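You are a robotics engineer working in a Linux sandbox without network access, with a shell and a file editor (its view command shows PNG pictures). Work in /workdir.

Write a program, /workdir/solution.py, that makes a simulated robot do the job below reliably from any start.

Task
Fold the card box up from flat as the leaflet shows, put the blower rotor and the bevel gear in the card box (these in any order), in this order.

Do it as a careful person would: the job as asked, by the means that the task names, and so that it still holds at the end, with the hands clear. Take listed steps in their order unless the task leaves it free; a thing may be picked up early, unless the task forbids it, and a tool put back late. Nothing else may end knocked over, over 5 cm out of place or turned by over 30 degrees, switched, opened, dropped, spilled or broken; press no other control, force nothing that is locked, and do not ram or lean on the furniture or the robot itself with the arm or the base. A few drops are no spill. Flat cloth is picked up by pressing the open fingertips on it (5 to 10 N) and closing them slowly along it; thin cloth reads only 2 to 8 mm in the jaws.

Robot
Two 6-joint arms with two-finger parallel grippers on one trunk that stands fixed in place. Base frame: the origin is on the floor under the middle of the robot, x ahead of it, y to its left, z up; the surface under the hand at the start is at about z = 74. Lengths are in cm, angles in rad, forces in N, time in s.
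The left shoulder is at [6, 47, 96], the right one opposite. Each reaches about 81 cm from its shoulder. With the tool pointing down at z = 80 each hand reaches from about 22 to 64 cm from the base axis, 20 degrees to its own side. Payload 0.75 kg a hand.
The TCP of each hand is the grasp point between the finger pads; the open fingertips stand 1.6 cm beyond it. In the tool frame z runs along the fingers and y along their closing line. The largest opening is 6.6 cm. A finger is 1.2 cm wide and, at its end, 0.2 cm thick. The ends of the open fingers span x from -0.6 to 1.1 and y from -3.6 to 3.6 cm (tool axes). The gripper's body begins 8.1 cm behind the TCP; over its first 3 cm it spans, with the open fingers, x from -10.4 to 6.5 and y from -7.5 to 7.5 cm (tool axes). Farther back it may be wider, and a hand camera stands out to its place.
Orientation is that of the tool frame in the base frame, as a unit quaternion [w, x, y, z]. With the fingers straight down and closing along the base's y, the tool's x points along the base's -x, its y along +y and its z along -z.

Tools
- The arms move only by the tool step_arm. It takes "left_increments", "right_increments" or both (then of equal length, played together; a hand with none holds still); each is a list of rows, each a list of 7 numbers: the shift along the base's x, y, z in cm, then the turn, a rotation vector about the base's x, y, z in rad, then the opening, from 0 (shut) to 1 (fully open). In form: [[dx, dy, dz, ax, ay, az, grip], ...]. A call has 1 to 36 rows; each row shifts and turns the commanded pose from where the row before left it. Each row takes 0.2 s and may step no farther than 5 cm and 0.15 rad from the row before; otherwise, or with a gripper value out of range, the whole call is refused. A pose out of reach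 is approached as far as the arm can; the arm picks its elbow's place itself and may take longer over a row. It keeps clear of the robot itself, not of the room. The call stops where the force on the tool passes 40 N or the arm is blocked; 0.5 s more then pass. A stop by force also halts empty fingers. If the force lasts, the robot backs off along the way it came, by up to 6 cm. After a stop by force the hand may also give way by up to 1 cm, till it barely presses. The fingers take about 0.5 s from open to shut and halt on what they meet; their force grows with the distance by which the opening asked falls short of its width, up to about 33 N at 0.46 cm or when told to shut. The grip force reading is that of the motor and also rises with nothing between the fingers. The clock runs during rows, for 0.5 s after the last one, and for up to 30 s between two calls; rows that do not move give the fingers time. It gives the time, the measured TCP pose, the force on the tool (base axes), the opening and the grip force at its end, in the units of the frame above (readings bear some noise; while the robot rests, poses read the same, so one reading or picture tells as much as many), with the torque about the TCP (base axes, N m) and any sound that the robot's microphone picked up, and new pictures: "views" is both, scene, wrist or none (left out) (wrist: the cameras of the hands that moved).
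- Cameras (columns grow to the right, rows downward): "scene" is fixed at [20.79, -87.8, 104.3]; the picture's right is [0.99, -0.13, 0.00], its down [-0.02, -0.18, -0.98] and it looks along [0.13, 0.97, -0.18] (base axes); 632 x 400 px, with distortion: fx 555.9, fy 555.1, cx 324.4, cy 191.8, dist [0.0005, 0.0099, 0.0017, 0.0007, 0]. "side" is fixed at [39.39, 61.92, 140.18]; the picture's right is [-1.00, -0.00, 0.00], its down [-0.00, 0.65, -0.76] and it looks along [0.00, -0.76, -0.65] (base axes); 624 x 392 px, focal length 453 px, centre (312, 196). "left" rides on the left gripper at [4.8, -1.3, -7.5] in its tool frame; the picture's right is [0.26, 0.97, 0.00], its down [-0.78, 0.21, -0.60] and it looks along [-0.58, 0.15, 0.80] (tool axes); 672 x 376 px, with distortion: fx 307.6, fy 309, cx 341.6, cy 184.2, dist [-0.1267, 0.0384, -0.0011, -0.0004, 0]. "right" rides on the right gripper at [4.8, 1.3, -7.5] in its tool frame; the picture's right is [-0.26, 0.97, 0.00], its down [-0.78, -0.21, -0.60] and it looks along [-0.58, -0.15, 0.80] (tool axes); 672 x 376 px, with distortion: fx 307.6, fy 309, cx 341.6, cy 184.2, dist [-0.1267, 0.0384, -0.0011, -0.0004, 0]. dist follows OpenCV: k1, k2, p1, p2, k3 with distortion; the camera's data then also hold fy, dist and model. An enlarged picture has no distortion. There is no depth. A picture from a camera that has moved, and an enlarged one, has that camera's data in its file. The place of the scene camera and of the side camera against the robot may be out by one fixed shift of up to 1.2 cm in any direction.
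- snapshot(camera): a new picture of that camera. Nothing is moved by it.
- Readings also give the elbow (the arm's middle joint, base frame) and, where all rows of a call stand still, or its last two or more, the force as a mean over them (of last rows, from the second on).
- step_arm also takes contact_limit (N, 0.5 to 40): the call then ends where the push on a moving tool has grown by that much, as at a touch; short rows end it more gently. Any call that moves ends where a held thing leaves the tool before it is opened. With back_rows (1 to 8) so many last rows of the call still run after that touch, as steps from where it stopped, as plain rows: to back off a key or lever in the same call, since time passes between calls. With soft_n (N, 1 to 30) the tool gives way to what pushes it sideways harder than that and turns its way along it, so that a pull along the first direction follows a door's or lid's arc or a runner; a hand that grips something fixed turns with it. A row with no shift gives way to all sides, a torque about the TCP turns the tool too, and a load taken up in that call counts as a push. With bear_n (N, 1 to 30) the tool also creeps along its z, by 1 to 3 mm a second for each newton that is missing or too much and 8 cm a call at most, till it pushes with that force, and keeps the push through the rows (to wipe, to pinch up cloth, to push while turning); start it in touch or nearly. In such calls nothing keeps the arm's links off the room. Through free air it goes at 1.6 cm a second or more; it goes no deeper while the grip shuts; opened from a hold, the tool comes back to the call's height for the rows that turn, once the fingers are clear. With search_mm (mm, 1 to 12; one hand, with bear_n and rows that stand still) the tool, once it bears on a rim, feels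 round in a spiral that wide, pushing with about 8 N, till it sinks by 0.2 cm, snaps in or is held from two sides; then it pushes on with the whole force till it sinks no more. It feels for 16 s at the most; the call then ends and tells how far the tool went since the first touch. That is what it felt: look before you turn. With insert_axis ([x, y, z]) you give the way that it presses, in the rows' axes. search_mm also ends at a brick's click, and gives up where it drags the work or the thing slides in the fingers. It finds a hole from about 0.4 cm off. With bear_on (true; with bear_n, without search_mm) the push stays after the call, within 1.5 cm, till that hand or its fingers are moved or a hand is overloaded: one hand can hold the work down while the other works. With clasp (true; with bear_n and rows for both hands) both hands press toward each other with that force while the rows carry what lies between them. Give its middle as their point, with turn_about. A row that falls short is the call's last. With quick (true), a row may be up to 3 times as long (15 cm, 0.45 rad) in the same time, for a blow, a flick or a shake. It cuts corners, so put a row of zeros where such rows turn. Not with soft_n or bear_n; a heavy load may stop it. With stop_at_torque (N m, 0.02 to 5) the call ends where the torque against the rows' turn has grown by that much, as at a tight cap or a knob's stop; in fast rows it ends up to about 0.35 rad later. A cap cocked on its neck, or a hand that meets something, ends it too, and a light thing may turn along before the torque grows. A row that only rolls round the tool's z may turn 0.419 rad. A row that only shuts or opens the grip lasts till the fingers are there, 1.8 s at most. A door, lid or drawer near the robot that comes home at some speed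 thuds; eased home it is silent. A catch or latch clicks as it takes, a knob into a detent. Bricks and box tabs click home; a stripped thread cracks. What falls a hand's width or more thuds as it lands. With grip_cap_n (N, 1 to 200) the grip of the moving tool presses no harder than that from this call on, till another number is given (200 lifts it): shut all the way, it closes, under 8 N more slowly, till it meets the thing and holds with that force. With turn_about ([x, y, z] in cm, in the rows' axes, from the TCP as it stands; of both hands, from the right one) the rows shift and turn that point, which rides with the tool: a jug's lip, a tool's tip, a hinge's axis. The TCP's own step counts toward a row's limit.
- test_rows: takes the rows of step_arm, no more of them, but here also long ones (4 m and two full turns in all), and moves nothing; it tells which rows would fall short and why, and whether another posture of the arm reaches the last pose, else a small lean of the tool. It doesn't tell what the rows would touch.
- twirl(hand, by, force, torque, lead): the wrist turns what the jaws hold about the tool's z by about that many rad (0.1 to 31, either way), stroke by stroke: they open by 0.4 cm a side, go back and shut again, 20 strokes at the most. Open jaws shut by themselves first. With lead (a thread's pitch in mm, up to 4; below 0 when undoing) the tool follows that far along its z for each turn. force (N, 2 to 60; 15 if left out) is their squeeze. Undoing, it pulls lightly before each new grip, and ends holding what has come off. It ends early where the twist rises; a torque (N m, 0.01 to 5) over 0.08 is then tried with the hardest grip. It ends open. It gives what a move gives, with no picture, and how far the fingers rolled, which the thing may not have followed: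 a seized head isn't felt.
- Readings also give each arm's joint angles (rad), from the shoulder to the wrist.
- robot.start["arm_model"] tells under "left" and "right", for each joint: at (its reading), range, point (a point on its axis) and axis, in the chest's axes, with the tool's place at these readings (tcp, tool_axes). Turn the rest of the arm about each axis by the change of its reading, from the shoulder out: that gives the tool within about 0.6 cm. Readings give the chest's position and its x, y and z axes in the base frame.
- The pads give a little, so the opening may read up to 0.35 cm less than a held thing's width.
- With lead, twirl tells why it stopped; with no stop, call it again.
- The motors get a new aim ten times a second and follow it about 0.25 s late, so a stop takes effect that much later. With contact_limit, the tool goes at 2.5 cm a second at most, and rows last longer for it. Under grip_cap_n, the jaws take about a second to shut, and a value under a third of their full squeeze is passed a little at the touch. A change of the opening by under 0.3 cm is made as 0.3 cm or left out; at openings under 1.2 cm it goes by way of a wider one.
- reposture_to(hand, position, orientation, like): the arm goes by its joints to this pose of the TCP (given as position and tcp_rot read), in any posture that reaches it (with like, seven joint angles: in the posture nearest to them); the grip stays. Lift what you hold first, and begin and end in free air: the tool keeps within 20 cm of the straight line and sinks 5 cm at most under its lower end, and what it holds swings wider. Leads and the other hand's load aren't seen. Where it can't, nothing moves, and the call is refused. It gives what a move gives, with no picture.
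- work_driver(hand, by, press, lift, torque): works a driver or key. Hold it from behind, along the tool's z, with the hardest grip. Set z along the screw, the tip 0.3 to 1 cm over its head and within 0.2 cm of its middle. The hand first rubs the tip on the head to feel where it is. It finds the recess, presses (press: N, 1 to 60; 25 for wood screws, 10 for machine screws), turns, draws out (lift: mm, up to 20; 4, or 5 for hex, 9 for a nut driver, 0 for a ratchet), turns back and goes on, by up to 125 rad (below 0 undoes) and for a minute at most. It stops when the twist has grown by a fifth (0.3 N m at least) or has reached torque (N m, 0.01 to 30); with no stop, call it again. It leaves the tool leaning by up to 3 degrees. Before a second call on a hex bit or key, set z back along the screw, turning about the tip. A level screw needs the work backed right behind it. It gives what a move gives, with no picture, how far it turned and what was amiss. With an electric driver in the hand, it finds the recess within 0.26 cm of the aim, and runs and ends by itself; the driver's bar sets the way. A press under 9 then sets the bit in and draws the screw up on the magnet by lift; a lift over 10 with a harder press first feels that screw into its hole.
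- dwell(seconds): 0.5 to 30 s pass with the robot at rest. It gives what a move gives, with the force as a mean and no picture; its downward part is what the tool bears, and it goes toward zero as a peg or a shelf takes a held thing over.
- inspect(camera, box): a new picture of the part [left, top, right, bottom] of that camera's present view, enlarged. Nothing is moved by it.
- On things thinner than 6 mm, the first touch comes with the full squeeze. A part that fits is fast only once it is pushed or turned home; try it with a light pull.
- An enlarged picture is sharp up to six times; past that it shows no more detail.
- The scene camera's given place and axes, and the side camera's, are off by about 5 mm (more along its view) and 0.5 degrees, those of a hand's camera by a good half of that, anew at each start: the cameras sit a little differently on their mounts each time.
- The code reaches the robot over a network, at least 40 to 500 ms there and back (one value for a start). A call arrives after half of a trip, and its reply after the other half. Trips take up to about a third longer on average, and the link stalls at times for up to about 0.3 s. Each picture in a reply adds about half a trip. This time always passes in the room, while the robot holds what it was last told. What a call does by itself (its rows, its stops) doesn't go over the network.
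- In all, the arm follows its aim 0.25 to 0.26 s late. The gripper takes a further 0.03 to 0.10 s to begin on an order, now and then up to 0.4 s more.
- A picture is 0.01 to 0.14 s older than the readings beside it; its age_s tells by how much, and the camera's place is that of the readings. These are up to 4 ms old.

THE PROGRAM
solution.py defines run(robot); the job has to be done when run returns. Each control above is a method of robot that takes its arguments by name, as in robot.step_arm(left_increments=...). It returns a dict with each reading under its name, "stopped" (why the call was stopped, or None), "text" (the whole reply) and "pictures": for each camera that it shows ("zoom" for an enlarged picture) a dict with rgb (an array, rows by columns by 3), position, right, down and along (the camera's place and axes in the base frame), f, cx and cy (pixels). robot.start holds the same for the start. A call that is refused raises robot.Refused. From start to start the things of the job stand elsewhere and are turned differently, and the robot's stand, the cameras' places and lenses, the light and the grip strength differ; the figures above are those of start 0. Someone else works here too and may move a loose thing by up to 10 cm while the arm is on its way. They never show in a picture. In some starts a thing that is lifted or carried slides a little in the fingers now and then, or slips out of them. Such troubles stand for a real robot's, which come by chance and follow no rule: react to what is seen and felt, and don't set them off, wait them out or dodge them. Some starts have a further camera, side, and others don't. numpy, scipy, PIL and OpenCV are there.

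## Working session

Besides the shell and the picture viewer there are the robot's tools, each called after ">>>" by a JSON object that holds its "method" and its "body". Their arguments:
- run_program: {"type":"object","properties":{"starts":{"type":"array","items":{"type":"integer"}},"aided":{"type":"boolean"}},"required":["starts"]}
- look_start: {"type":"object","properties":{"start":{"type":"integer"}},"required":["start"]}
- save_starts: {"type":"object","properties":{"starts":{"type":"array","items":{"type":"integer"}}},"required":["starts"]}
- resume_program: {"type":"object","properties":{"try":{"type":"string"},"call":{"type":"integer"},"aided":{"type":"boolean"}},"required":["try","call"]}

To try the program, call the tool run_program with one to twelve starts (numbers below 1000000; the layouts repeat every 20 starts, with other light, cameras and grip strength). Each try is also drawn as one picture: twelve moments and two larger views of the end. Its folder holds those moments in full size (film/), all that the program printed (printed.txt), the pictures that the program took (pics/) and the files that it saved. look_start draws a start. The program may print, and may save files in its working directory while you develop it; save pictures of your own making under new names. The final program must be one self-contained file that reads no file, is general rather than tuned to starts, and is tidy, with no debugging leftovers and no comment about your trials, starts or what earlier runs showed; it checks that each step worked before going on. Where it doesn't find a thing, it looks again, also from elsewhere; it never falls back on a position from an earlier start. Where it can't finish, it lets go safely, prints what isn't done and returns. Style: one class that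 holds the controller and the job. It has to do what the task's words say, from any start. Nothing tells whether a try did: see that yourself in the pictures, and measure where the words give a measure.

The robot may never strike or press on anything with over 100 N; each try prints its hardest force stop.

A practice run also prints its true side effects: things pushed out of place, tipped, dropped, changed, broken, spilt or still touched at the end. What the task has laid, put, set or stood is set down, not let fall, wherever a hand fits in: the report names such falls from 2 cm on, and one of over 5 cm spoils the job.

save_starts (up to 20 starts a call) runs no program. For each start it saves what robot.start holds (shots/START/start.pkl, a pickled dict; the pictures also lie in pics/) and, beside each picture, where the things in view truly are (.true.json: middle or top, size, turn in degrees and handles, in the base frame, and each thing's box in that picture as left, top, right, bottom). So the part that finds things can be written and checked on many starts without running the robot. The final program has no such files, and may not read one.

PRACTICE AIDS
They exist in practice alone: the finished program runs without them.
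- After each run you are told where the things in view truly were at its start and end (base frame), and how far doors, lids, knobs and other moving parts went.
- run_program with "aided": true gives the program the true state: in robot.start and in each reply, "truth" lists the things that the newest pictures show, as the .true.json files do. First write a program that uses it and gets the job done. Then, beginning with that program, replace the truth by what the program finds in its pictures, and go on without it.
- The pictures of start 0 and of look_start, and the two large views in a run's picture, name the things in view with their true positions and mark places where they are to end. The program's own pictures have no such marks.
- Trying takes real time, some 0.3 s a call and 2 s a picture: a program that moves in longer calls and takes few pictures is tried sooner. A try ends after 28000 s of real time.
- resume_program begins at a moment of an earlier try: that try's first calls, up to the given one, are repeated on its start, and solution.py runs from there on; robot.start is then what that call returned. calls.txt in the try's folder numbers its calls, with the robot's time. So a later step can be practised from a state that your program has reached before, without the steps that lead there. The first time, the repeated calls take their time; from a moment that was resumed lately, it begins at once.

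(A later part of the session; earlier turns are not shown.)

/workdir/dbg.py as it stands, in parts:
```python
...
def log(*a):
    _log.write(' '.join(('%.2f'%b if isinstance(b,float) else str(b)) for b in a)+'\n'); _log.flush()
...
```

>>> {"method": "run_program", "body": {"starts": [4,8,9,10,11,12,15,16,18,19], "aided": true}}

```text
start 4: the program ran to its end; ended at 696 s after 371 calls; force stops 0; side effects: none; picture: runs/083_start4/film.png
truly, at the start (base frame, cm): card box middle [30.8, 16.9, 74.1], turned -103.0 degrees; blower rotor middle [26.4, -15.2, 75.7], turned -105.0 degrees; card box inside top [31.1, 16.8, 74.3], turned -103.0 degrees; bevel gear middle [34.2, -17.4, 75.6], turned -105.0 degrees; box leaflet middle [61.3, 18.8, 87.3], turned -105.0 degrees; card box left back ear middle [43.3, 27.8, 74.1], turned to 0.0 degrees (shut 90.0, open 0.0); card box back wall middle [40.3, 14.6, 74.1], turned to 0.0 degrees (shut 90.0, open 0.0); card box left outer wall middle [34.0, 30.5, 74.1], turned to 0.0 degrees (shut 90.0, open 0.0); card box left wall top middle [34.8, 33.9, 74.1], turned to 0.0 degrees (shut 90.0, open 0.0); card box left inner wall middle [35.5, 37.3, 74.1], turned to 0.0 degrees (shut 90.0, open 0.0); card box left front ear middle [24.4, 32.2, 74.1], turned to 0.0 degrees (shut 90.0, open 0.0); card box right inner wall middle [26.0, -3.5, 74.1], turned to 0.0 degrees (shut 90.0, open 0.0); card box front wall middle [21.2, 19.1, 74.1], turned to 0.0 degrees (shut 90.0, open 0.0); card box right back ear middle [37.1, 1.5, 74.1], turned to 0.0 degrees (shut 90.0, open 0.0); card box right wall top middle [26.8, -0.1, 74.1], turned to 0.0 degrees (shut 90.0, open 0.0); card box right outer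 wall middle [27.6, 3.3, 74.1], turned to 0.0 degrees (shut 90.0, open 0.0)
truly, at the end (base frame, cm): card box middle [32.1, 5.8, 74.1], turned -89.0 degrees; blower rotor middle [32.1, 7.3, 75.6], turned 166.0 degrees; card box inside top [32.5, 5.8, 74.3], turned -89.0 degrees; bevel gear middle [32.0, 2.3, 75.5], turned -104.0 degrees; card box left wall top middle [32.0, 16.3, 80.5], turned to 87.4 degrees (shut 90.0, open 0.0); card box left outer wall middle [32.0, 16.6, 77.3], turned to 89.5 degrees (shut 90.0, open 0.0); card box left front ear middle [28.1, 16.3, 77.4], turned to 89.5 degrees (shut 90.0, open 0.0); card box left inner wall middle [32.0, 15.9, 77.4], turned to 91.9 degrees (shut 90.0, open 0.0); card box left back ear middle [35.8, 16.3, 77.3], turned to 89.6 degrees (shut 90.0, open 0.0); order tray middle [29.6, -16.0, 74.6], turned -106.0 degrees; card box right wall top middle [32.2, -4.7, 80.5], turned to 86.1 degrees (shut 90.0, open 0.0); folded teal t-shirt middle [52.2, -30.0, 79.2], turned -90.0 degrees; card box right outer wall middle [32.2, -5.1, 77.3], turned to 89.5 degrees (shut 90.0, open 0.0); card box front wall middle [25.2, 5.7, 77.3], turned to 85.8 degrees (shut 90.0, open 0.0); card box right front ear middle [28.3, -4.8, 77.4], turned to 89.5 degrees (shut 90.0, open 0.0); card box right inner wall middle [32.2, -4.4, 77.4], turned to 93.2 degrees (shut 90.0, open 0.0)
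truly, parts that move: card box left back ear turns from 90 (shut) to 0 (open) degrees: 0 at the start, -13.1 to 148.8 on the way, 89.6 at the end; card box back wall turns from 90 (shut) to 0 (open) degrees: 0 at the start, 0 to 141.1 on the way, 88.1 at the end; card box left outer wall turns from 90 (shut) to 0 (open) degrees: 0 at the start, 0 to 90.4 on the way, 89.5 at the end; card box left wall top turns from 90 (shut) to 0 (open) degrees: 0 at the start, 0 to 97.9 on the way, 87.4 at the end; card box left inner wall turns from 90 (shut) to 0 (open) degrees: 0 at the start, 0 to 110.3 on the way, 91.9 at the end; card box left front ear turns from 90 (shut) to 0 (open) degrees: 0 at the start, -7.1 to 146.7 on the way, 89.5 at the end; card box right inner wall turns from 90 (shut) to 0 (open) degrees: 0 at the start, 0 to 109.1 on the way, 93.2 at the end; card box front wall turns from 90 (shut) to 0 (open) degrees: 0 at the start, 0 to 138.3 on the way, 85.8 at the end
The box is folded and both parts are in it.

start 8: the program ran to its end; ended at 565 s after 348 calls; force stops 0; side effects: none; picture: runs/083_start8/film.png
truly, at the start (base frame, cm): card box middle [28.0, 8.8, 74.1], turned -107.0 degrees; blower rotor middle [26.7, -22.7, 75.7], turned -97.0 degrees; card box inside top [28.3, 8.7, 74.3], turned -107.0 degrees; bevel gear middle [34.6, -23.7, 75.6], turned -97.0 degrees; card box back wall middle [37.4, 6.0, 74.1], turned to 0.0 degrees (shut 90.0, open 0.0); card box left back ear middle [41.1, 18.9, 74.1], turned to 0.0 degrees (shut 90.0, open 0.0); card box left outer wall middle [32.0, 22.2, 74.1], turned to 0.0 degrees (shut 90.0, open 0.0); card box left wall top middle [33.0, 25.5, 74.1], turned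 to 0.0 degrees (shut 90.0, open 0.0); order tray middle [30.7, -23.2, 74.6], turned -97.0 degrees; card box front wall middle [18.6, 11.6, 74.1], turned to 0.0 degrees (shut 90.0, open 0.0); card box right back ear middle [33.4, -6.9, 74.1], turned to 0.0 degrees (shut 90.0, open 0.0); card box left front ear middle [22.6, 24.5, 74.1], turned to 0.0 degrees (shut 90.0, open 0.0); card box left inner wall middle [34.0, 28.8, 74.1], turned to 0.0 degrees (shut 90.0, open 0.0); card box right inner wall middle [22.0, -11.3, 74.1], turned to 0.0 degrees (shut 90.0, open 0.0); card box right outer wall middle [23.9, -4.6, 74.1], turned to 0.0 degrees (shut 90.0, open 0.0); card box right wall top middle [22.9, -8.0, 74.1], turned to 0.0 degrees (shut 90.0, open 0.0)
truly, at the end (base frame, cm): card box middle [32.2, 6.7, 74.1], turned -91.0 degrees; blower rotor middle [32.4, 8.1, 75.6], turned 176.0 degrees; card box inside top [32.6, 6.6, 74.3], turned -91.0 degrees; bevel gear middle [32.3, 2.9, 75.5], turned -92.0 degrees; card box left wall top middle [32.5, 17.2, 80.5], turned to 85.8 degrees (shut 90.0, open 0.0); card box left outer wall middle [32.5, 17.5, 77.3], turned to 89.6 degrees (shut 90.0, open 0.0); card box left front ear middle [28.7, 17.3, 77.3], turned to 89.6 degrees (shut 90.0, open 0.0); card box left inner wall middle [32.5, 16.8, 77.4], turned to 93.5 degrees (shut 90.0, open 0.0); card box left back ear middle [36.3, 17.1, 77.3], turned to 89.6 degrees (shut 90.0, open 0.0); order tray middle [29.8, -23.1, 74.6], turned -97.0 degrees; card box right wall top middle [32.0, -3.9, 80.5], turned to 87.7 degrees (shut 90.0, open 0.0); card box front wall middle [25.4, 6.8, 77.3], turned to 87.2 degrees (shut 90.0, open 0.0); card box back wall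 middle [39.0, 6.5, 77.3], turned to 87.6 degrees (shut 90.0, open 0.0); card box right outer wall middle [32.0, -4.2, 77.3], turned to 89.5 degrees (shut 90.0, open 0.0); card box right inner wall middle [32.0, -3.5, 77.4], turned to 91.6 degrees (shut 90.0, open 0.0); card box right back ear middle [35.8, -3.9, 77.3], turned to 89.6 degrees (shut 90.0, open 0.0)
truly, parts that move: card box back wall turns from 90 (shut) to 0 (open) degrees: 0 at the start, 0 to 142.5 on the way, 87.6 at the end; card box left back ear turns from 90 (shut) to 0 (open) degrees: 0 at the start, -17 to 148.4 on the way, 89.6 at the end; card box left outer wall turns from 90 (shut) to 0 (open) degrees: 0 at the start, -0.2 to 90.4 on the way, 89.6 at the end; card box left wall top turns from 90 (shut) to 0 (open) degrees: 0 at the start, 0 to 99.3 on the way, 85.8 at the end; card box front wall turns from 90 (shut) to 0 (open) degrees: 0 at the start, 0 to 147.4 on the way, 87.2 at the end; card box right back ear turns from 90 (shut) to 0 (open) degrees: 0 at the start, -17 to 152.4 on the way, 89.6 at the end; card box left front ear turns from 90 (shut) to 0 (open) degrees: 0 at the start, -29.5 to 146.2 on the way, 89.6 at the end; card box left inner wall turns from 90 (shut) to 0 (open) degrees: 0 at the start, 0 to 109.2 on the way, 93.5 at the end
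The box is folded and both parts are in it.

start 9: the program ran to its end; ended at 705 s after 379 calls; force stops 0; side effects: none; picture: runs/083_start9/film.png
truly, at the start (base frame, cm): card box middle [34.0, 18.8, 74.1], turned -67.0 degrees; blower rotor middle [38.0, -21.7, 75.7], turned -68.0 degrees; card box inside top [34.4, 19.0, 74.3], turned -67.0 degrees; bevel gear middle [45.4, -18.6, 75.6], turned -68.0 degrees; card box back wall middle [43.0, 22.7, 74.1], turned to 0.0 degrees (shut 90.0, open 0.0); card box right outer wall middle [39.4, 6.0, 74.1], turned to 0.0 degrees (shut 90.0, open 0.0); card box right back ear middle [48.2, 10.2, 74.1], turned to 0.0 degrees (shut 90.0, open 0.0); card box front wall middle [24.9, 15.0, 74.1], turned to 0.0 degrees (shut 90.0, open 0.0); card box right wall top middle [40.8, 2.7, 74.1], turned to 0.0 degrees (shut 90.0, open 0.0); order tray middle [41.7, -20.1, 74.6], turned -68.0 degrees; card box right front ear middle [30.3, 2.7, 74.1], turned to 0.0 degrees (shut 90.0, open 0.0); card box right inner wall middle [42.1, -0.4, 74.1], turned to 0.0 degrees (shut 90.0, open 0.0); card box left outer wall middle [28.5, 31.7, 74.1], turned to 0.0 degrees (shut 90.0, open 0.0); card box left back ear middle [37.6, 35.0, 74.1], turned to 0.0 degrees (shut 90.0, open 0.0); card box left wall top middle [27.2, 35.0, 74.1], turned to 0.0 degrees (shut 90.0, open 0.0); card box left front ear middle [19.8, 27.5, 74.1], turned to 0.0 degrees (shut 90.0, open 0.0)
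truly, at the end (base frame, cm): card box middle [32.8, 6.6, 74.1], turned -91.0 degrees; blower rotor middle [33.1, 8.2, 75.6], turned -70.0 degrees; card box inside top [33.2, 6.6, 74.3], turned -91.0 degrees; bevel gear middle [32.8, 2.9, 75.5], turned -67.0 degrees; card box left wall top middle [32.9, 17.1, 80.5], turned to 84.5 degrees (shut 90.0, open 0.0); card box left outer wall middle [32.9, 17.5, 77.3], turned to 89.6 degrees (shut 90.0, open 0.0); card box left front ear middle [29.2, 17.2, 77.2], turned to 89.6 degrees (shut 90.0, open 0.0); card box left inner wall middle [32.9, 16.8, 77.4], turned to 94.8 degrees (shut 90.0, open 0.0); card box left back ear middle [36.7, 17.1, 77.3], turned to 89.6 degrees (shut 90.0, open 0.0); order tray middle [41.0, -20.1, 74.6], turned -68.0 degrees; card box right wall top middle [32.6, -3.9, 80.5], turned to 87.6 degrees (shut 90.0, open 0.0); card box front wall middle [26.0, 6.7, 77.3], turned to 88.9 degrees (shut 90.0, open 0.0); card box back wall middle [39.5, 6.5, 77.3], turned to 88.1 degrees (shut 90.0, open 0.0); card box right outer wall middle [32.6, -4.2, 77.3], turned to 89.6 degrees (shut 90.0, open 0.0); card box right front ear middle [28.9, -3.8, 77.2], turned to 89.6 degrees (shut 90.0, open 0.0); card box right inner wall middle [32.6, -3.5, 77.4], turned to 91.7 degrees (shut 90.0, open 0.0)
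truly, parts that move: card box back wall turns from 90 (shut) to 0 (open) degrees: 0 at the start, 0 to 147 on the way, 88.1 at the end; card box right outer wall turns from 90 (shut) to 0 (open) degrees: 0 at the start, 0 to 90.4 on the way, 89.6 at the end; card box right back ear turns from 90 (shut) to 0 (open) degrees: 0 at the start, -27.9 to 158.2 on the way, 89.6 at the end; card box front wall turns from 90 (shut) to 0 (open) degrees: 0 at the start, 0 to 149.5 on the way, 88.9 at the end; card box right wall top turns from 90 (shut) to 0 (open) degrees: 0 at the start, 0 to 99.5 on the way, 87.6 at the end; card box right front ear turns from 90 (shut) to 0 (open) degrees: 0 at the start, -38.9 to 150 on the way, 89.6 at the end; card box right inner wall turns from 90 (shut) to 0 (open) degrees: 0 at the start, 0 to 110.4 on the way, 91.7 at the end; card box left outer wall turns from 90 (shut) to 0 (open) degrees: 0 at the start, 0 to 90.4 on the way, 89.6 at the end
The box is folded and both parts are in it.

start 10: the program ran to its end; ended at 630 s after 348 calls; force stops 0; side effects: none; picture: runs/083_start10/film.png
truly, at the start (base frame, cm): card box middle [35.0, 14.2, 74.1], turned -90.0 degrees; blower rotor middle [31.6, -16.5, 75.7], turned -112.0 degrees; card box inside top [35.4, 14.2, 74.3], turned -90.0 degrees; bevel gear middle [39.0, -19.6, 75.6], turned -112.0 degrees; card box left back ear middle [44.8, 27.6, 74.1], turned to 0.0 degrees (shut 90.0, open 0.0); card box left outer wall middle [35.1, 28.2, 74.1], turned to 0.0 degrees (shut 90.0, open 0.0); card box left wall top middle [35.1, 31.7, 74.1], turned to 0.0 degrees (shut 90.0, open 0.0); card box back wall middle [44.9, 14.2, 74.1], turned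 to 0.0 degrees (shut 90.0, open 0.0); card box left inner wall middle [35.1, 35.1, 74.1], turned to 0.0 degrees (shut 90.0, open 0.0); card box right inner wall middle [35.0, -6.7, 74.1], turned to 0.0 degrees (shut 90.0, open 0.0); order tray middle [35.3, -18.0, 74.6], turned -112.0 degrees; card box right wall top middle [35.0, -3.3, 74.1], turned to 0.0 degrees (shut 90.0, open 0.0); card box right outer wall middle [35.0, 0.2, 74.1], turned to 0.0 degrees (shut 90.0, open 0.0); card box left front ear middle [25.4, 27.7, 74.1], turned to 0.0 degrees (shut 90.0, open 0.0); card box right front ear middle [25.3, 0.7, 74.1], turned to 0.0 degrees (shut 90.0, open 0.0); card box right back ear middle [44.7, 0.7, 74.1], turned to 0.0 degrees (shut 90.0, open 0.0)
truly, at the end (base frame, cm): card box middle [32.9, 6.7, 74.1], turned -93.0 degrees; blower rotor middle [32.7, 8.5, 75.6], turned -111.0 degrees; card box inside top [33.3, 6.7, 74.3], turned -93.0 degrees; bevel gear middle [32.4, 3.1, 75.5], turned -113.0 degrees; card box left wall top middle [33.4, 17.2, 80.5], turned to 85.9 degrees (shut 90.0, open 0.0); card box left front ear middle [29.6, 17.4, 77.3], turned to 89.6 degrees (shut 90.0, open 0.0); card box left outer wall middle [33.4, 17.5, 77.3], turned to 89.5 degrees (shut 90.0, open 0.0); card box left inner wall middle [33.4, 16.8, 77.4], turned to 93.5 degrees (shut 90.0, open 0.0); card box left back ear middle [37.2, 17.0, 77.3], turned to 89.6 degrees (shut 90.0, open 0.0); order tray middle [33.8, -17.8, 74.6], turned -113.0 degrees; card box front wall middle [26.1, 7.0, 77.3], turned to 86.8 degrees (shut 90.0, open 0.0); card box right wall top middle [32.4, -3.8, 80.5], turned to 82.3 degrees (shut 90.0, open 0.0); card box back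 wall middle [39.7, 6.4, 77.3], turned to 87.2 degrees (shut 90.0, open 0.0); card box right outer wall middle [32.4, -4.2, 77.3], turned to 89.6 degrees (shut 90.0, open 0.0); card box right front ear middle [28.6, -3.7, 77.3], turned to 89.6 degrees (shut 90.0, open 0.0); card box right inner wall middle [32.5, -3.5, 77.4], turned to 97.0 degrees (shut 90.0, open 0.0)
truly, parts that move: card box left back ear turns from 90 (shut) to 0 (open) degrees: 0 at the start, -25.2 to 145.3 on the way, 89.6 at the end; card box left outer wall turns from 90 (shut) to 0 (open) degrees: 0 at the start, 0 to 90.4 on the way, 89.5 at the end; card box left wall top turns from 90 (shut) to 0 (open) degrees: 0 at the start, 0 to 99.8 on the way, 85.9 at the end; card box back wall turns from 90 (shut) to 0 (open) degrees: 0 at the start, 0 to 145.5 on the way, 87.2 at the end; card box left inner wall turns from 90 (shut) to 0 (open) degrees: 0 at the start, 0 to 109.8 on the way, 93.5 at the end; card box right inner wall turns from 90 (shut) to 0 (open) degrees: 0 at the start, 0 to 109.7 on the way, 97 at the end; card box right wall top turns from 90 (shut) to 0 (open) degrees: 0 at the start, 0 to 98.6 on the way, 82.3 at the end; card box right outer wall turns from 90 (shut) to 0 (open) degrees: 0 at the start, 0 to 90.5 on the way, 89.6 at the end
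The box is folded and both parts are in it.

start 11: the program ran to its end; ended at 702 s after 378 calls; force stops 1, the hardest at 45 N; side effects: none; picture: runs/083_start11/film.png
truly, at the start (base frame, cm): card box middle [40.7, 1.1, 74.1], turned -102.0 degrees; blower rotor middle [32.9, -31.3, 75.7], turned -168.0 degrees; card box inside top [41.1, 1.0, 74.3], turned -102.0 degrees; bevel gear middle [34.7, -39.1, 75.6], turned -168.0 degrees; folded teal t-shirt middle [57.2, -45.0, 79.2], turned -90.0 degrees; folded teal t-shirt middle [58.3, -45.1, 77.1], turned -89.0 degrees; order tray middle [33.8, -35.2, 74.6], turned -168.0 degrees; folded teal t-shirt middle [57.5, -44.7, 75.0], turned -91.0 degrees; card box front wall middle [31.1, 3.1, 74.1], turned to 0.0 degrees (shut 90.0, open 0.0); card box right front ear middle [28.4, -10.1, 74.1], turned to 0.0 degrees (shut 90.0, open 0.0); card box right outer wall middle [37.8, -12.6, 74.1], turned to 0.0 degrees (shut 90.0, open 0.0); card box right inner wall middle [36.3, -19.4, 74.1], turned to 0.0 degrees (shut 90.0, open 0.0); card box left front ear middle [34.1, 16.3, 74.1], turned to 0.0 degrees (shut 90.0, open 0.0); card box right wall top middle [37.1, -16.0, 74.1], turned to 0.0 degrees (shut 90.0, open 0.0); card box left outer wall middle [43.7, 14.7, 74.1], turned to 0.0 degrees (shut 90.0, open 0.0); card box back wall middle [50.3, -1.0, 74.1], turned to 0.0 degrees (shut 90.0, open 0.0)
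truly, at the end (base frame, cm): card box middle [32.3, 6.5, 74.1], turned -89.0 degrees; blower rotor middle [32.0, 8.2, 75.6], turned -164.0 degrees; card box inside top [32.7, 6.5, 74.3], turned -89.0 degrees; bevel gear middle [32.2, 2.7, 75.5], turned -173.0 degrees; card box left wall top middle [32.1, 17.0, 80.5], turned to 90.0 degrees (shut 90.0, open 0.0); card box left outer wall middle [32.1, 17.4, 77.3], turned to 89.6 degrees (shut 90.0, open 0.0); card box left front ear middle [28.4, 17.0, 77.3], turned to 89.6 degrees (shut 90.0, open 0.0); card box left inner wall middle [32.1, 16.7, 77.3], turned to 89.3 degrees (shut 90.0, open 0.0); card box left back ear middle [35.8, 17.1, 77.2], turned to 89.6 degrees (shut 90.0, open 0.0); order tray middle [35.5, -35.1, 74.6], turned -168.0 degrees; card box right wall top middle [32.5, -4.0, 80.5], turned to 88.2 degrees (shut 90.0, open 0.0); card box front wall middle [25.5, 6.4, 77.3], turned to 88.5 degrees (shut 90.0, open 0.0); card box back wall middle [38.9, 6.6, 77.3], turned to 89.7 degrees (shut 90.0, open 0.0); card box right outer wall middle [32.5, -4.3, 77.3], turned to 89.6 degrees (shut 90.0, open 0.0); card box right front ear middle [28.7, -4.1, 77.3], turned to 89.6 degrees (shut 90.0, open 0.0); card box right inner wall middle [32.5, -3.6, 77.4], turned to 91.1 degrees (shut 90.0, open 0.0)
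truly, parts that move: card box front wall turns from 90 (shut) to 0 (open) degrees: 0 at the start, 0 to 149.3 on the way, 88.5 at the end; card box right front ear turns from 90 (shut) to 0 (open) degrees: 0 at the start, -38.1 to 157.6 on the way, 89.6 at the end; card box right outer wall turns from 90 (shut) to 0 (open) degrees: 0 at the start, 0 to 90.4 on the way, 89.6 at the end; card box right inner wall turns from 90 (shut) to 0 (open) degrees: 0 at the start, 0 to 110.9 on the way, 91.1 at the end; card box left front ear turns from 90 (shut) to 0 (open) degrees: 0 at the start, -38.1 to 146.6 on the way, 89.6 at the end; card box right wall top turns from 90 (shut) to 0 (open) degrees: 0 at the start, 0 to 99.5 on the way, 88.2 at the end; card box left outer wall turns from 90 (shut) to 0 (open) degrees: 0 at the start, -0.4 to 90.4 on the way, 89.6 at the end; card box back wall turns from 90 (shut) to 0 (open) degrees: 0 at the start, 0 to 147.2 on the way, 89.7 at the end
The box is folded and both parts are in it.

start 12: the program ran to its end; ended at 595 s after 360 calls; force stops 0; side effects: none; picture: runs/083_start12/film.png
truly, at the start (base frame, cm): card box middle [31.8, 13.2, 74.1], turned -103.0 degrees; blower rotor middle [23.5, -17.2, 75.7], turned -107.0 degrees; card box inside top [32.2, 13.1, 74.3], turned -103.0 degrees; bevel gear middle [31.1, -19.5, 75.6], turned -107.0 degrees; card box back wall middle [41.4, 11.1, 74.1], turned to 0.0 degrees (shut 90.0, open 0.0); card box right inner wall middle [27.2, -7.2, 74.1], turned to 0.0 degrees (shut 90.0, open 0.0); card box left back ear middle [44.2, 24.3, 74.1], turned to 0.0 degrees (shut 90.0, open 0.0); card box left outer wall middle [34.9, 26.9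, 74.1], turned to 0.0 degrees (shut 90.0, open 0.0); card box right wall top middle [28.0, -3.8, 74.1], turned to 0.0 degrees (shut 90.0, open 0.0); order tray middle [27.3, -18.4, 74.6], turned -107.0 degrees; card box right back ear middle [38.3, -2.0, 74.1], turned to 0.0 degrees (shut 90.0, open 0.0); card box right outer wall middle [28.7, -0.4, 74.1], turned to 0.0 degrees (shut 90.0, open 0.0); card box left wall top middle [35.7, 30.3, 74.1], turned to 0.0 degrees (shut 90.0, open 0.0); card box front wall middle [22.2, 15.4, 74.1], turned to 0.0 degrees (shut 90.0, open 0.0); card box left inner wall middle [36.4, 33.6, 74.1], turned to 0.0 degrees (shut 90.0, open 0.0); card box left front ear middle [25.4, 28.5, 74.1], turned to 0.0 degrees (shut 90.0, open 0.0)
truly, at the end (base frame, cm): card box middle [32.6, 5.9, 74.1], turned -89.0 degrees; blower rotor middle [32.5, 7.2, 75.6], turned 165.0 degrees; card box inside top [33.0, 5.9, 74.3], turned -89.0 degrees; bevel gear middle [32.6, 1.9, 75.5], turned 167.0 degrees; card box left wall top middle [32.4, 16.4, 80.5], turned to 85.8 degrees (shut 90.0, open 0.0); card box left outer wall middle [32.4, 16.8, 77.3], turned to 89.6 degrees (shut 90.0, open 0.0); card box left front ear middle [28.5, 16.4, 77.4], turned to 89.6 degrees (shut 90.0, open 0.0); card box left inner wall middle [32.4, 16.0, 77.4], turned to 93.5 degrees (shut 90.0, open 0.0); card box left back ear middle [36.1, 16.5, 77.2], turned to 89.6 degrees (shut 90.0, open 0.0); order tray middle [27.1, -17.8, 74.6], turned -105.0 degrees; card box right wall top middle [32.7, -4.6, 80.5], turned to 86.2 degrees (shut 90.0, open 0.0); folded teal t-shirt middle [52.2, -30.0, 79.2], turned -90.0 degrees; card box front wall middle [25.7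, 5.8, 77.3], turned to 86.1 degrees (shut 90.0, open 0.0); card box right outer wall middle [32.7, -5.0, 77.3], turned to 89.5 degrees (shut 90.0, open 0.0); card box right front ear middle [28.8, -4.7, 77.4], turned to 89.5 degrees (shut 90.0, open 0.0); card box right inner wall middle [32.7, -4.2, 77.4], turned to 93.1 degrees (shut 90.0, open 0.0)
truly, parts that move: card box back wall turns from 90 (shut) to 0 (open) degrees: 0 at the start, 0 to 141 on the way, 88.6 at the end; card box right inner wall turns from 90 (shut) to 0 (open) degrees: 0 at the start, 0 to 108.8 on the way, 93.1 at the end; card box left back ear turns from 90 (shut) to 0 (open) degrees: 0 at the start, -12.9 to 152.6 on the way, 89.6 at the end; card box left outer wall turns from 90 (shut) to 0 (open) degrees: 0 at the start, -0.1 to 90.4 on the way, 89.6 at the end; card box right wall top turns from 90 (shut) to 0 (open) degrees: 0 at the start, 0 to 98.9 on the way, 86.2 at the end; card box right back ear turns from 90 (shut) to 0 (open) degrees: 0 at the start, -12.9 to 156.7 on the way, 89.6 at the end; card box right outer wall turns from 90 (shut) to 0 (open) degrees: 0 at the start, 0 to 90.5 on the way, 89.5 at the end; card box left wall top turns from 90 (shut) to 0 (open) degrees: 0 at the start, 0 to 99.5 on the way, 85.8 at the end
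The box is folded and both parts are in it.

start 15: the program ran to its end; ended at 742 s after 388 calls; force stops 0; side effects: none; picture: runs/083_start15/film.png
truly, at the start (base frame, cm): card box middle [29.7, 26.9, 74.1], turned -93.0 degrees; blower rotor middle [27.6, -15.2, 75.7], turned -64.0 degrees; card box inside top [30.0, 26.8, 74.3], turned -93.0 degrees; bevel gear middle [34.8, -11.7, 75.6], turned -64.0 degrees; order tray middle [31.2, -13.5, 74.6], turned -64.0 degrees; card box right inner wall middle [28.4, 6.0, 74.1], turned to 0.0 degrees (shut 90.0, open 0.0); card box right wall top middle [28.6, 9.4, 74.1], turned to 0.0 degrees (shut 90.0, open 0.0); card box right back ear middle [38.5, 12.8, 74.1], turned to 0.0 degrees (shut 90.0, open 0.0); card box right outer wall middle [28.8, 12.9, 74.1], turned to 0.0 degrees (shut 90.0, open 0.0); card box back wall middle [39.5, 26.3, 74.1], turned to 0.0 degrees (shut 90.0, open 0.0); card box left back ear middle [40.1, 39.7, 74.1], turned to 0.0 degrees (shut 90.0, open 0.0); card box left outer wall middle [30.5, 40.8, 74.1], turned to 0.0 degrees (shut 90.0, open 0.0); card box right front ear middle [19.2, 14.0, 74.1], turned to 0.0 degrees (shut 90.0, open 0.0); card box left wall top middle [30.7, 44.3, 74.1], turned to 0.0 degrees (shut 90.0, open 0.0); card box front wall middle [19.9, 27.4, 74.1], turned to 0.0 degrees (shut 90.0, open 0.0); folded teal t-shirt middle [57.2, -25.0, 79.2], turned -90.0 degrees
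truly, at the end (base frame, cm): card box middle [33.1, 6.1, 74.1], turned -91.0 degrees; blower rotor middle [32.7, 7.7, 75.6], turned -156.0 degrees; card box inside top [33.5, 6.1, 74.3], turned -91.0 degrees; bevel gear middle [32.5, 2.0, 75.5], turned -63.0 degrees; card box left wall top middle [33.2, 16.6, 80.5], turned to 86.7 degrees (shut 90.0, open 0.0); card box left front ear middle [29.3, 16.6, 77.4], turned to 89.6 degrees (shut 90.0, open 0.0); card box left outer wall middle [33.2, 16.9, 77.3], turned to 89.5 degrees (shut 90.0, open 0.0); card box left inner wall middle [33.2, 16.2, 77.4], turned to 92.6 degrees (shut 90.0, open 0.0); card box left back ear middle [37.0, 16.6, 77.3], turned to 89.6 degrees (shut 90.0, open 0.0); order tray middle [30.4, -14.5, 74.6], turned -63.0 degrees; card box right wall top middle [32.9, -4.4, 80.5], turned to 88.1 degrees (shut 90.0, open 0.0); card box front wall middle [26.2, 6.2, 77.3], turned to 86.5 degrees (shut 90.0, open 0.0); card box right outer wall middle [32.9, -4.8, 77.3], turned to 89.5 degrees (shut 90.0, open 0.0); card box right front ear middle [29.1, -4.4, 77.4], turned to 89.6 degrees (shut 90.0, open 0.0); card box right inner wall middle [32.9, -4.1, 77.4], turned to 91.3 degrees (shut 90.0, open 0.0); card box back wall middle [39.8, 6.0, 77.3], turned to 87.4 degrees (shut 90.0, open 0.0)
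truly, parts that move: card box right inner wall turns from 90 (shut) to 0 (open) degrees: 0 at the start, 0 to 109.9 on the way, 91.3 at the end; card box right wall top turns from 90 (shut) to 0 (open) degrees: 0 at the start, 0 to 99.7 on the way, 88.1 at the end; card box right back ear turns from 90 (shut) to 0 (open) degrees: 0 at the start, -27.9 to 149.6 on the way, 89.6 at the end; card box right outer wall turns from 90 (shut) to 0 (open) degrees: 0 at the start, 0 to 90.4 on the way, 89.5 at the end; card box back wall turns from 90 (shut) to 0 (open) degrees: 0 at the start, 0 to 147 on the way, 87.4 at the end; card box left back ear turns from 90 (shut) to 0 (open) degrees: 0 at the start, -27.9 to 148.3 on the way, 89.6 at the end; card box left outer wall turns from 90 (shut) to 0 (open) degrees: 0 at the start, 0 to 90.4 on the way, 89.5 at the end; card box right front ear turns from 90 (shut) to 0 (open) degrees: 0 at the start, -24 to 154.2 on the way, 89.6 at the end
The box is folded and both parts are in it.

start 16: the program ran to its end; ended at 564 s after 338 calls; force stops 0; side effects: none; picture: runs/083_start16/film.png
truly, at the start (base frame, cm): card box middle [32.5, 16.1, 74.1], turned -82.0 degrees; blower rotor middle [33.3, -22.5, 75.7], turned 11.0 degrees; card box inside top [32.9, 16.1, 74.3], turned -82.0 degrees; bevel gear middle [31.7, -14.7, 75.6], turned 11.0 degrees; card box right inner wall middle [35.5, -4.6, 74.1], turned to 0.0 degrees (shut 90.0, open 0.0); card box right wall top middle [35.0, -1.2, 74.1], turned to 0.0 degrees (shut 90.0, open 0.0); order tray middle [32.5, -18.6, 74.6], turned 11.0 degrees; card box right outer wall middle [34.5, 2.2, 74.1], turned to 0.0 degrees (shut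 90.0, open 0.0); card box right front ear middle [24.9, 1.3, 74.1], turned to 0.0 degrees (shut 90.0, open 0.0); card box right back ear middle [44.0, 4.2, 74.1], turned to 0.0 degrees (shut 90.0, open 0.0); card box front wall middle [22.7, 14.6, 74.1], turned to 0.0 degrees (shut 90.0, open 0.0); card box back wall middle [42.2, 17.5, 74.1], turned to 0.0 degrees (shut 90.0, open 0.0); card box left outer wall middle [30.4, 29.9, 74.1], turned to 0.0 degrees (shut 90.0, open 0.0); card box left front ear middle [20.9, 28.0, 74.1], turned to 0.0 degrees (shut 90.0, open 0.0); card box left back ear middle [40.0, 30.8, 74.1], turned to 0.0 degrees (shut 90.0, open 0.0); card box left wall top middle [29.9, 33.4, 74.1], turned to 0.0 degrees (shut 90.0, open 0.0)
truly, at the end (base frame, cm): card box middle [32.0, 6.4, 74.1], turned -90.0 degrees; blower rotor middle [31.7, 8.7, 75.6], turned 12.0 degrees; card box inside top [32.4, 6.4, 74.3], turned -90.0 degrees; bevel gear middle [31.8, 2.3, 75.5], turned 9.0 degrees; card box left wall top middle [32.0, 16.9, 80.5], turned to 87.6 degrees (shut 90.0, open 0.0); card box left outer wall middle [32.0, 17.2, 77.3], turned to 89.5 degrees (shut 90.0, open 0.0); card box left front ear middle [28.2, 16.9, 77.3], turned to 89.6 degrees (shut 90.0, open 0.0); card box left inner wall middle [32.0, 16.5, 77.4], turned to 91.7 degrees (shut 90.0, open 0.0); card box left back ear middle [35.7, 16.9, 77.2], turned to 89.6 degrees (shut 90.0, open 0.0); order tray middle [33.1, -18.1, 74.6], turned 11.0 degrees; card box right wall top middle [32.1, -4.1, 80.5], turned to 87.6 degrees (shut 90.0, open 0.0); card box front wall middle [25.2, 6.4, 77.3], turned to 87.1 degrees (shut 90.0, open 0.0); card box right outer wall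 middle [32.1, -4.5, 77.3], turned to 89.5 degrees (shut 90.0, open 0.0); card box back wall middle [38.8, 6.4, 77.3], turned to 88.7 degrees (shut 90.0, open 0.0); card box right front ear middle [28.3, -4.1, 77.3], turned to 89.6 degrees (shut 90.0, open 0.0); card box right inner wall middle [32.1, -3.8, 77.4], turned to 91.7 degrees (shut 90.0, open 0.0)
truly, parts that move: card box right inner wall turns from 90 (shut) to 0 (open) degrees: 0 at the start, 0 to 109.5 on the way, 91.7 at the end; card box right wall top turns from 90 (shut) to 0 (open) degrees: 0 at the start, 0 to 99.5 on the way, 87.6 at the end; card box right outer wall turns from 90 (shut) to 0 (open) degrees: 0 at the start, 0 to 90.4 on the way, 89.5 at the end; card box right front ear turns from 90 (shut) to 0 (open) degrees: 0 at the start, -27.1 to 148.8 on the way, 89.6 at the end; card box right back ear turns from 90 (shut) to 0 (open) degrees: 0 at the start, -27.3 to 158.3 on the way, 89.6 at the end; card box front wall turns from 90 (shut) to 0 (open) degrees: 0 at the start, 0 to 146.1 on the way, 87.1 at the end; card box back wall turns from 90 (shut) to 0 (open) degrees: 0 at the start, 0 to 146.2 on the way, 88.7 at the end; card box left outer wall turns from 90 (shut) to 0 (open) degrees: 0 at the start, -0.1 to 90.4 on the way, 89.5 at the end
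The box is folded and both parts are in it.

start 18: the program ran to its end; ended at 749 s after 431 calls; force stops 1, the hardest at 40 N; side effects: tee tub was pushed out of place; picture: runs/083_start18/film.png
truly, at the start (base frame, cm): card box middle [36.0, 7.2, 74.1], turned -59.0 degrees; blower rotor middle [32.6, -25.8, 75.7], turned -79.0 degrees; card box inside top [36.4, 7.4, 74.3], turned -59.0 degrees; bevel gear middle [40.5, -24.3, 75.6], turned -79.0 degrees; card box left outer wall middle [28.8, 19.2, 74.1], turned to 0.0 degrees (shut 90.0, open 0.0); card box back wall middle [44.4, 12.3, 74.1], turned to 0.0 degrees (shut 90.0, open 0.0); card box front wall middle [27.6, 2.1, 74.1], turned to 0.0 degrees (shut 90.0, open 0.0); card box left wall top middle [27.0, 22.2, 74.1], turned to 0.0 degrees (shut 90.0, open 0.0); card box left back ear middle [37.4, 23.7, 74.1], turned to 0.0 degrees (shut 90.0, open 0.0); card box left front ear middle [20.8, 13.8, 74.1], turned to 0.0 degrees (shut 90.0, open 0.0); card box left inner wall middle [25.2, 25.1, 74.1], turned to 0.0 degrees (shut 90.0, open 0.0); card box right front ear middle [34.7, -9.3, 74.1], turned to 0.0 degrees (shut 90.0, open 0.0); order tray middle [36.5, -25.1, 74.6], turned -79.0 degrees; card box right outer wall middle [43.2, -4.8, 74.1], turned to 0.0 degrees (shut 90.0, open 0.0); card box right back ear middle [51.3, 0.6, 74.1], turned to 0.0 degrees (shut 90.0, open 0.0); card box right wall top middle [45.0, -7.8, 74.1], turned to 0.0 degrees (shut 90.0, open 0.0)
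truly, at the end (base frame, cm): card box middle [32.3, 5.8, 74.1], turned -90.0 degrees; blower rotor middle [32.6, -25.8, 75.7], turned -79.0 degrees; card box inside top [32.7, 5.8, 74.3], turned -90.0 degrees; bevel gear middle [40.5, -24.3, 75.6], turned -79.0 degrees; card box right wall top middle [32.3, -4.7, 80.5], turned to 87.9 degrees (shut 90.0, open 0.0); card box front wall middle [25.3, 5.8, 77.3], turned to 85.0 degrees (shut 90.0, open 0.0); card box right front ear middle [28.4, -4.7, 77.4], turned to 89.5 degrees (shut 90.0, open 0.0); card box right inner wall middle [32.3, -4.3, 77.4], turned to 91.4 degrees (shut 90.0, open 0.0); card box back wall middle [39.0, 5.8, 77.3], turned to 89.0 degrees (shut 90.0, open 0.0); card box right outer wall middle [32.3, -5.1, 77.3], turned to 89.5 degrees (shut 90.0, open 0.0); card box left front ear middle [28.2, 16.6, 77.4], turned to 84.0 degrees (shut 90.0, open 0.0); card box right back ear middle [36.0, -4.7, 77.2], turned to 89.6 degrees (shut 90.0, open 0.0); order tray middle [36.5, -25.1, 74.6], turned -79.0 degrees; card box left back ear middle [36.9, 18.6, 77.2], turned to 40.8 degrees (shut 90.0, open 0.0); card box left outer wall middle [32.2, 19.8, 74.1], turned to -0.0 degrees (shut 90.0, open 0.0); card box left wall top middle [32.2, 23.2, 74.3], turned to 25.1 degrees (shut 90.0, open 0.0)
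truly, parts that move: card box left outer wall turns from 90 (shut) to 0 (open) degrees: 0 at the start, -4.1 to 5.2 on the way, -0 at the end; card box back wall turns from 90 (shut) to 0 (open) degrees: 0 at the start, 0 to 147 on the way, 89 at the end; card box front wall turns from 90 (shut) to 0 (open) degrees: 0 at the start, 0 to 140.1 on the way, 85 at the end; card box left wall top turns from 90 (shut) to 0 (open) degrees: 0 at the start, 0 to 42.2 on the way, 25.1 at the end; card box left back ear turns from 90 (shut) to 0 (open) degrees: 0 at the start, -27.9 to 78.8 on the way, 40.8 at the end; card box left front ear turns from 90 (shut) to 0 (open) degrees: 0 at the start, -10.9 to 142.2 on the way, 84 at the end; card box left inner wall turns from 90 (shut) to 0 (open) degrees: 0 at the start, -0.9 to 13.8 on the way, -0.1 at the end; card box right front ear turns from 90 (shut) to 0 (open) degrees: 0 at the start, -10.9 to 147.7 on the way, 89.5 at the end

start 19: the program ran to its end; ended at 616 s after 364 calls; force stops 0; side effects: none; picture: runs/083_start19/film.png
truly, at the start (base frame, cm): card box middle [37.6, 17.2, 74.1], turned -67.0 degrees; blower rotor middle [35.7, -15.0, 75.7], turned -92.0 degrees; card box inside top [38.0, 17.4, 74.3], turned -67.0 degrees; bevel gear middle [43.7, -15.3, 75.6], turned -92.0 degrees; card box back wall middle [46.6, 21.0, 74.1], turned to 0.0 degrees (shut 90.0, open 0.0); card box left back ear middle [41.3, 33.4, 74.1], turned to 0.0 degrees (shut 90.0, open 0.0); card box left outer wall middle [32.1, 30.1, 74.1], turned to 0.0 degrees (shut 90.0, open 0.0); card box left wall top middle [30.8, 33.3, 74.1], turned to 0.0 degrees (shut 90.0, open 0.0); card box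 front wall middle [28.6, 13.4, 74.1], turned to 0.0 degrees (shut 90.0, open 0.0); card box left inner wall middle [29.5, 36.5, 74.1], turned to 0.0 degrees (shut 90.0, open 0.0); card box left front ear middle [23.4, 25.9, 74.1], turned to 0.0 degrees (shut 90.0, open 0.0); card box right back ear middle [51.8, 8.6, 74.1], turned to 0.0 degrees (shut 90.0, open 0.0); card box right front ear middle [33.9, 1.0, 74.1], turned to 0.0 degrees (shut 90.0, open 0.0); card box right outer wall middle [43.0, 4.3, 74.1], turned to 0.0 degrees (shut 90.0, open 0.0); order tray middle [39.7, -15.2, 74.6], turned -92.0 degrees; box leaflet middle [71.9, 21.2, 87.3], turned -71.0 degrees
truly, at the end (base frame, cm): card box middle [32.2, 7.0, 74.1], turned -90.0 degrees; blower rotor middle [32.0, 7.8, 75.6], turned -92.0 degrees; card box inside top [32.6, 7.0, 74.3], turned -90.0 degrees; bevel gear middle [31.9, 3.0, 75.5], turned -89.0 degrees; card box left wall top middle [32.1, 17.5, 80.5], turned to 90.1 degrees (shut 90.0, open 0.0); card box left outer wall middle [32.1, 17.8, 77.3], turned to 89.5 degrees (shut 90.0, open 0.0); card box left front ear middle [28.3, 17.5, 77.3], turned to 89.6 degrees (shut 90.0, open 0.0); card box left inner wall middle [32.1, 17.1, 77.3], turned to 89.3 degrees (shut 90.0, open 0.0); card box left back ear middle [35.9, 17.5, 77.2], turned to 89.6 degrees (shut 90.0, open 0.0); card box right wall top middle [32.2, -3.6, 80.5], turned to 86.8 degrees (shut 90.0, open 0.0); order tray middle [41.7, -14.7, 74.6], turned -92.0 degrees; card box front wall middle [25.3, 6.9, 77.3], turned to 86.8 degrees (shut 90.0, open 0.0); card box back wall middle [38.9, 7.0, 77.3], turned to 88.6 degrees (shut 90.0, open 0.0); card box right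 outer wall middle [32.2, -3.9, 77.3], turned to 89.5 degrees (shut 90.0, open 0.0); card box right front ear middle [28.4, -3.6, 77.3], turned to 89.6 degrees (shut 90.0, open 0.0); card box right inner wall middle [32.2, -3.2, 77.4], turned to 92.6 degrees (shut 90.0, open 0.0)
truly, parts that move: card box back wall turns from 90 (shut) to 0 (open) degrees: 0 at the start, 0 to 147 on the way, 88.6 at the end; card box left back ear turns from 90 (shut) to 0 (open) degrees: 0 at the start, -27.9 to 151 on the way, 89.6 at the end; card box left outer wall turns from 90 (shut) to 0 (open) degrees: 0 at the start, 0 to 90.4 on the way, 89.5 at the end; card box left wall top turns from 90 (shut) to 0 (open) degrees: 0 at the start, 0 to 98.8 on the way, 90.1 at the end; card box front wall turns from 90 (shut) to 0 (open) degrees: 0 at the start, 0 to 145.7 on the way, 86.8 at the end; card box left inner wall turns from 90 (shut) to 0 (open) degrees: 0 at the start, -0.1 to 105.9 on the way, 89.3 at the end; card box left front ear turns from 90 (shut) to 0 (open) degrees: 0 at the start, -26 to 153.4 on the way, 89.6 at the end; card box right back ear turns from 90 (shut) to 0 (open) degrees: 0 at the start, -27.9 to 154.8 on the way, 89.6 at the end
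The box is folded and both parts are in it.
```

```bash
cd /workdir; cat > steps.sh <<'E'
#!/bin/bash
# steps.sh run : step list and troubles of each start
cd /workdir
for d in runs/$(printf %03d $1)_start${2:-*}; do echo "== $d"; grep ^STEP $d/log.txt | awk '{printf "%s%s ",$3,($4=="call"?"":$4 ($5=="call"?"":$5))}' | sed 's/open_wall/ow/g; s/raise_wall/rw/g; s/fold_ear/ear/g; s/crease_flap/cf/g; s/roll_flap/rf/g; s/square_walls/sq/g; s/straighten/st/g; s/slide_blank/slide/g; s/pick_part/pick/g; s/place_part/place/g; s/blower//g; s/bevel//g'; echo; grep -E "FAILED|^stop|Error|  #" $d/log.txt | grep -v "heard: a click\|^  # \['heard" | cut -c1-${W:-230}; done
E
chmod +x steps.sh; ./steps.sh 83
```

```text
== runs/083_start10
survey slide survey ow1 rw1 st39.0 ow-1 rw-1 ear-11 ear11 ear-1-1 ear1-1 sq-1 cf-1 rf-1 cf1 rf1 pickrotor placerotor pickgear placegear 
== runs/083_start11
survey slide survey ow1 rw1 st39.0 ow-1 rw-1 ear-11 ear11 ear-1-1 survey st32.5 judge ear-1-1 ear1-1 sq-1 cf-1 rf-1 cf1 rf1 pickrotor placerotor pickgear placegear 
  # ['stops so far: 1, the hardest at 45 N', 'stopped in row 2 (right hand): the force on the tool passed its limit at 45 N (the readings are from after the stop); the commanded pose is now the measured one']
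FAILED RuntimeError('a move was stopped') ['fold_ear:1033', 'move:644'] F77 B90 rf-20 lf87 rb-14 lb87 box[39.2 18.1  3. ] t0
== runs/083_start12
survey slide survey ow1 rw1 st39.0 ow-1 rw-1 ear-11 ear11 ear-1-1 ear1-1 sq-1 cf-1 rf-1 cf1 rf1 pickrotor placerotor pickgear placegear 
== runs/083_start15
survey slide survey ow1 slide survey rw1 st39.0 ow-1 ow-1 rw-1 ear-11 ear11 ear-1-1 ear1-1 sq-1 cf-1 rf-1 cf1 rf1 pickrotor placerotor pickgear placegear 
== runs/083_start16
survey ow1 slide survey rw1 st39.0 ow-1 rw-1 ear-11 ear11 ear-1-1 ear1-1 sq-1 cf-1 rf-1 cf1 rf1 pickrotor placerotor pickgear placegear 
== runs/083_start18
survey slide survey slide survey ow1 rw1 st39.0 ow-1 ow-1 rw-1 ear-11 ear11 survey st32.5 judge ear-1-1 ear1-1 sq-1 cf-1 rf-1 cf1 survey judge cf1 survey judge cf1 survey judge cf1 survey judge 
  # ['stops so far: 1, the hardest at 40 N', 'stopped in row 4 (right hand): the force on the tool passed its limit at 40 N (the readings are from after the stop); the commanded pose is now the measured one']
FAILED RuntimeError('a move was stopped') ['fold_ear:1033', 'move:644'] F76 B93 rf-1 lf86 rb-13 lb73 Ro1 Lo-4 Lt2 Li1 box[41.7 15.3 -8. ] t1
FAILED RuntimeError('the finger did not get under the flap') ['crease_flap:1085'] F85 B87 rf90 lf84 rb90 lb41 Ro90 Rt88 Ri91 Lt25 Li-1 box[32.5  6.3  1. ] t0
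FAILED RuntimeError('the finger did not get under the flap') ['crease_flap:1085'] F85 B89 rf90 lf84 rb90 lb41 Ro90 Rt88 Ri91 Lt25 box[32.2  5.9  1. ] t0
FAILED RuntimeError('the finger did not get under the flap') ['crease_flap:1085'] F85 B89 rf90 lf84 rb90 lb41 Ro90 Rt88 Ri91 Lt25 box[31.9  5.9  1. ] t0
FAILED RuntimeError('the finger did not get under the flap') ['crease_flap:1085'] F85 B89 rf90 lf84 rb90 lb41 Ro90 Rt88 Ri91 Lt25 box[32.2  5.7  0. ] t1
stop
== runs/083_start19
survey slide survey ow1 rw1 st39.0 ow-1 ow-1 rw-1 ear-11 ear11 ear-1-1 ear1-1 sq-1 cf-1 rf-1 cf1 rf1 pickrotor placerotor pickgear placegear 
== runs/083_start4
survey slide survey ow1 rw1 st39.0 ow-1 ow-1 rw-1 survey rw-1 survey rw-1 ear-11 ear11 ear-1-1 ear1-1 sq-1 cf-1 rf-1 cf1 rf1 pickrotor placerotor pickgear placegear 
FAILED RuntimeError('the box does not look as it should') ['raise_wall:949', 'hold:842', 'hover:819', 'look:725', 'adopt:717'] F24 B84 rf1 rb2 lb-1 box[39.5 16.8  1. ] t0
FAILED RuntimeError('the box does not look as it should') ['raise_wall:949', 'hold:842', 'hover:819', 'look:725', 'adopt:717'] F24 B84 rf1 rb2 lb-1 box[39.5 16.8  1. ] t0
== runs/083_start8
survey slide survey ow1 rw1 st39.0 ow-1 rw-1 ear-11 ear11 ear-1-1 ear1-1 sq-1 cf-1 rf-1 cf1 rf1 pickrotor placerotor pickgear placegear 
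== runs/083_start9
survey slide survey ow1 rw1 st39.0 ow-1 ow-1 rw-1 ear-11 ear11 ear-1-1 ear1-1 sq-1 cf-1 rf-1 cf1 rf1 pickrotor placerotor pickgear placegear 
```

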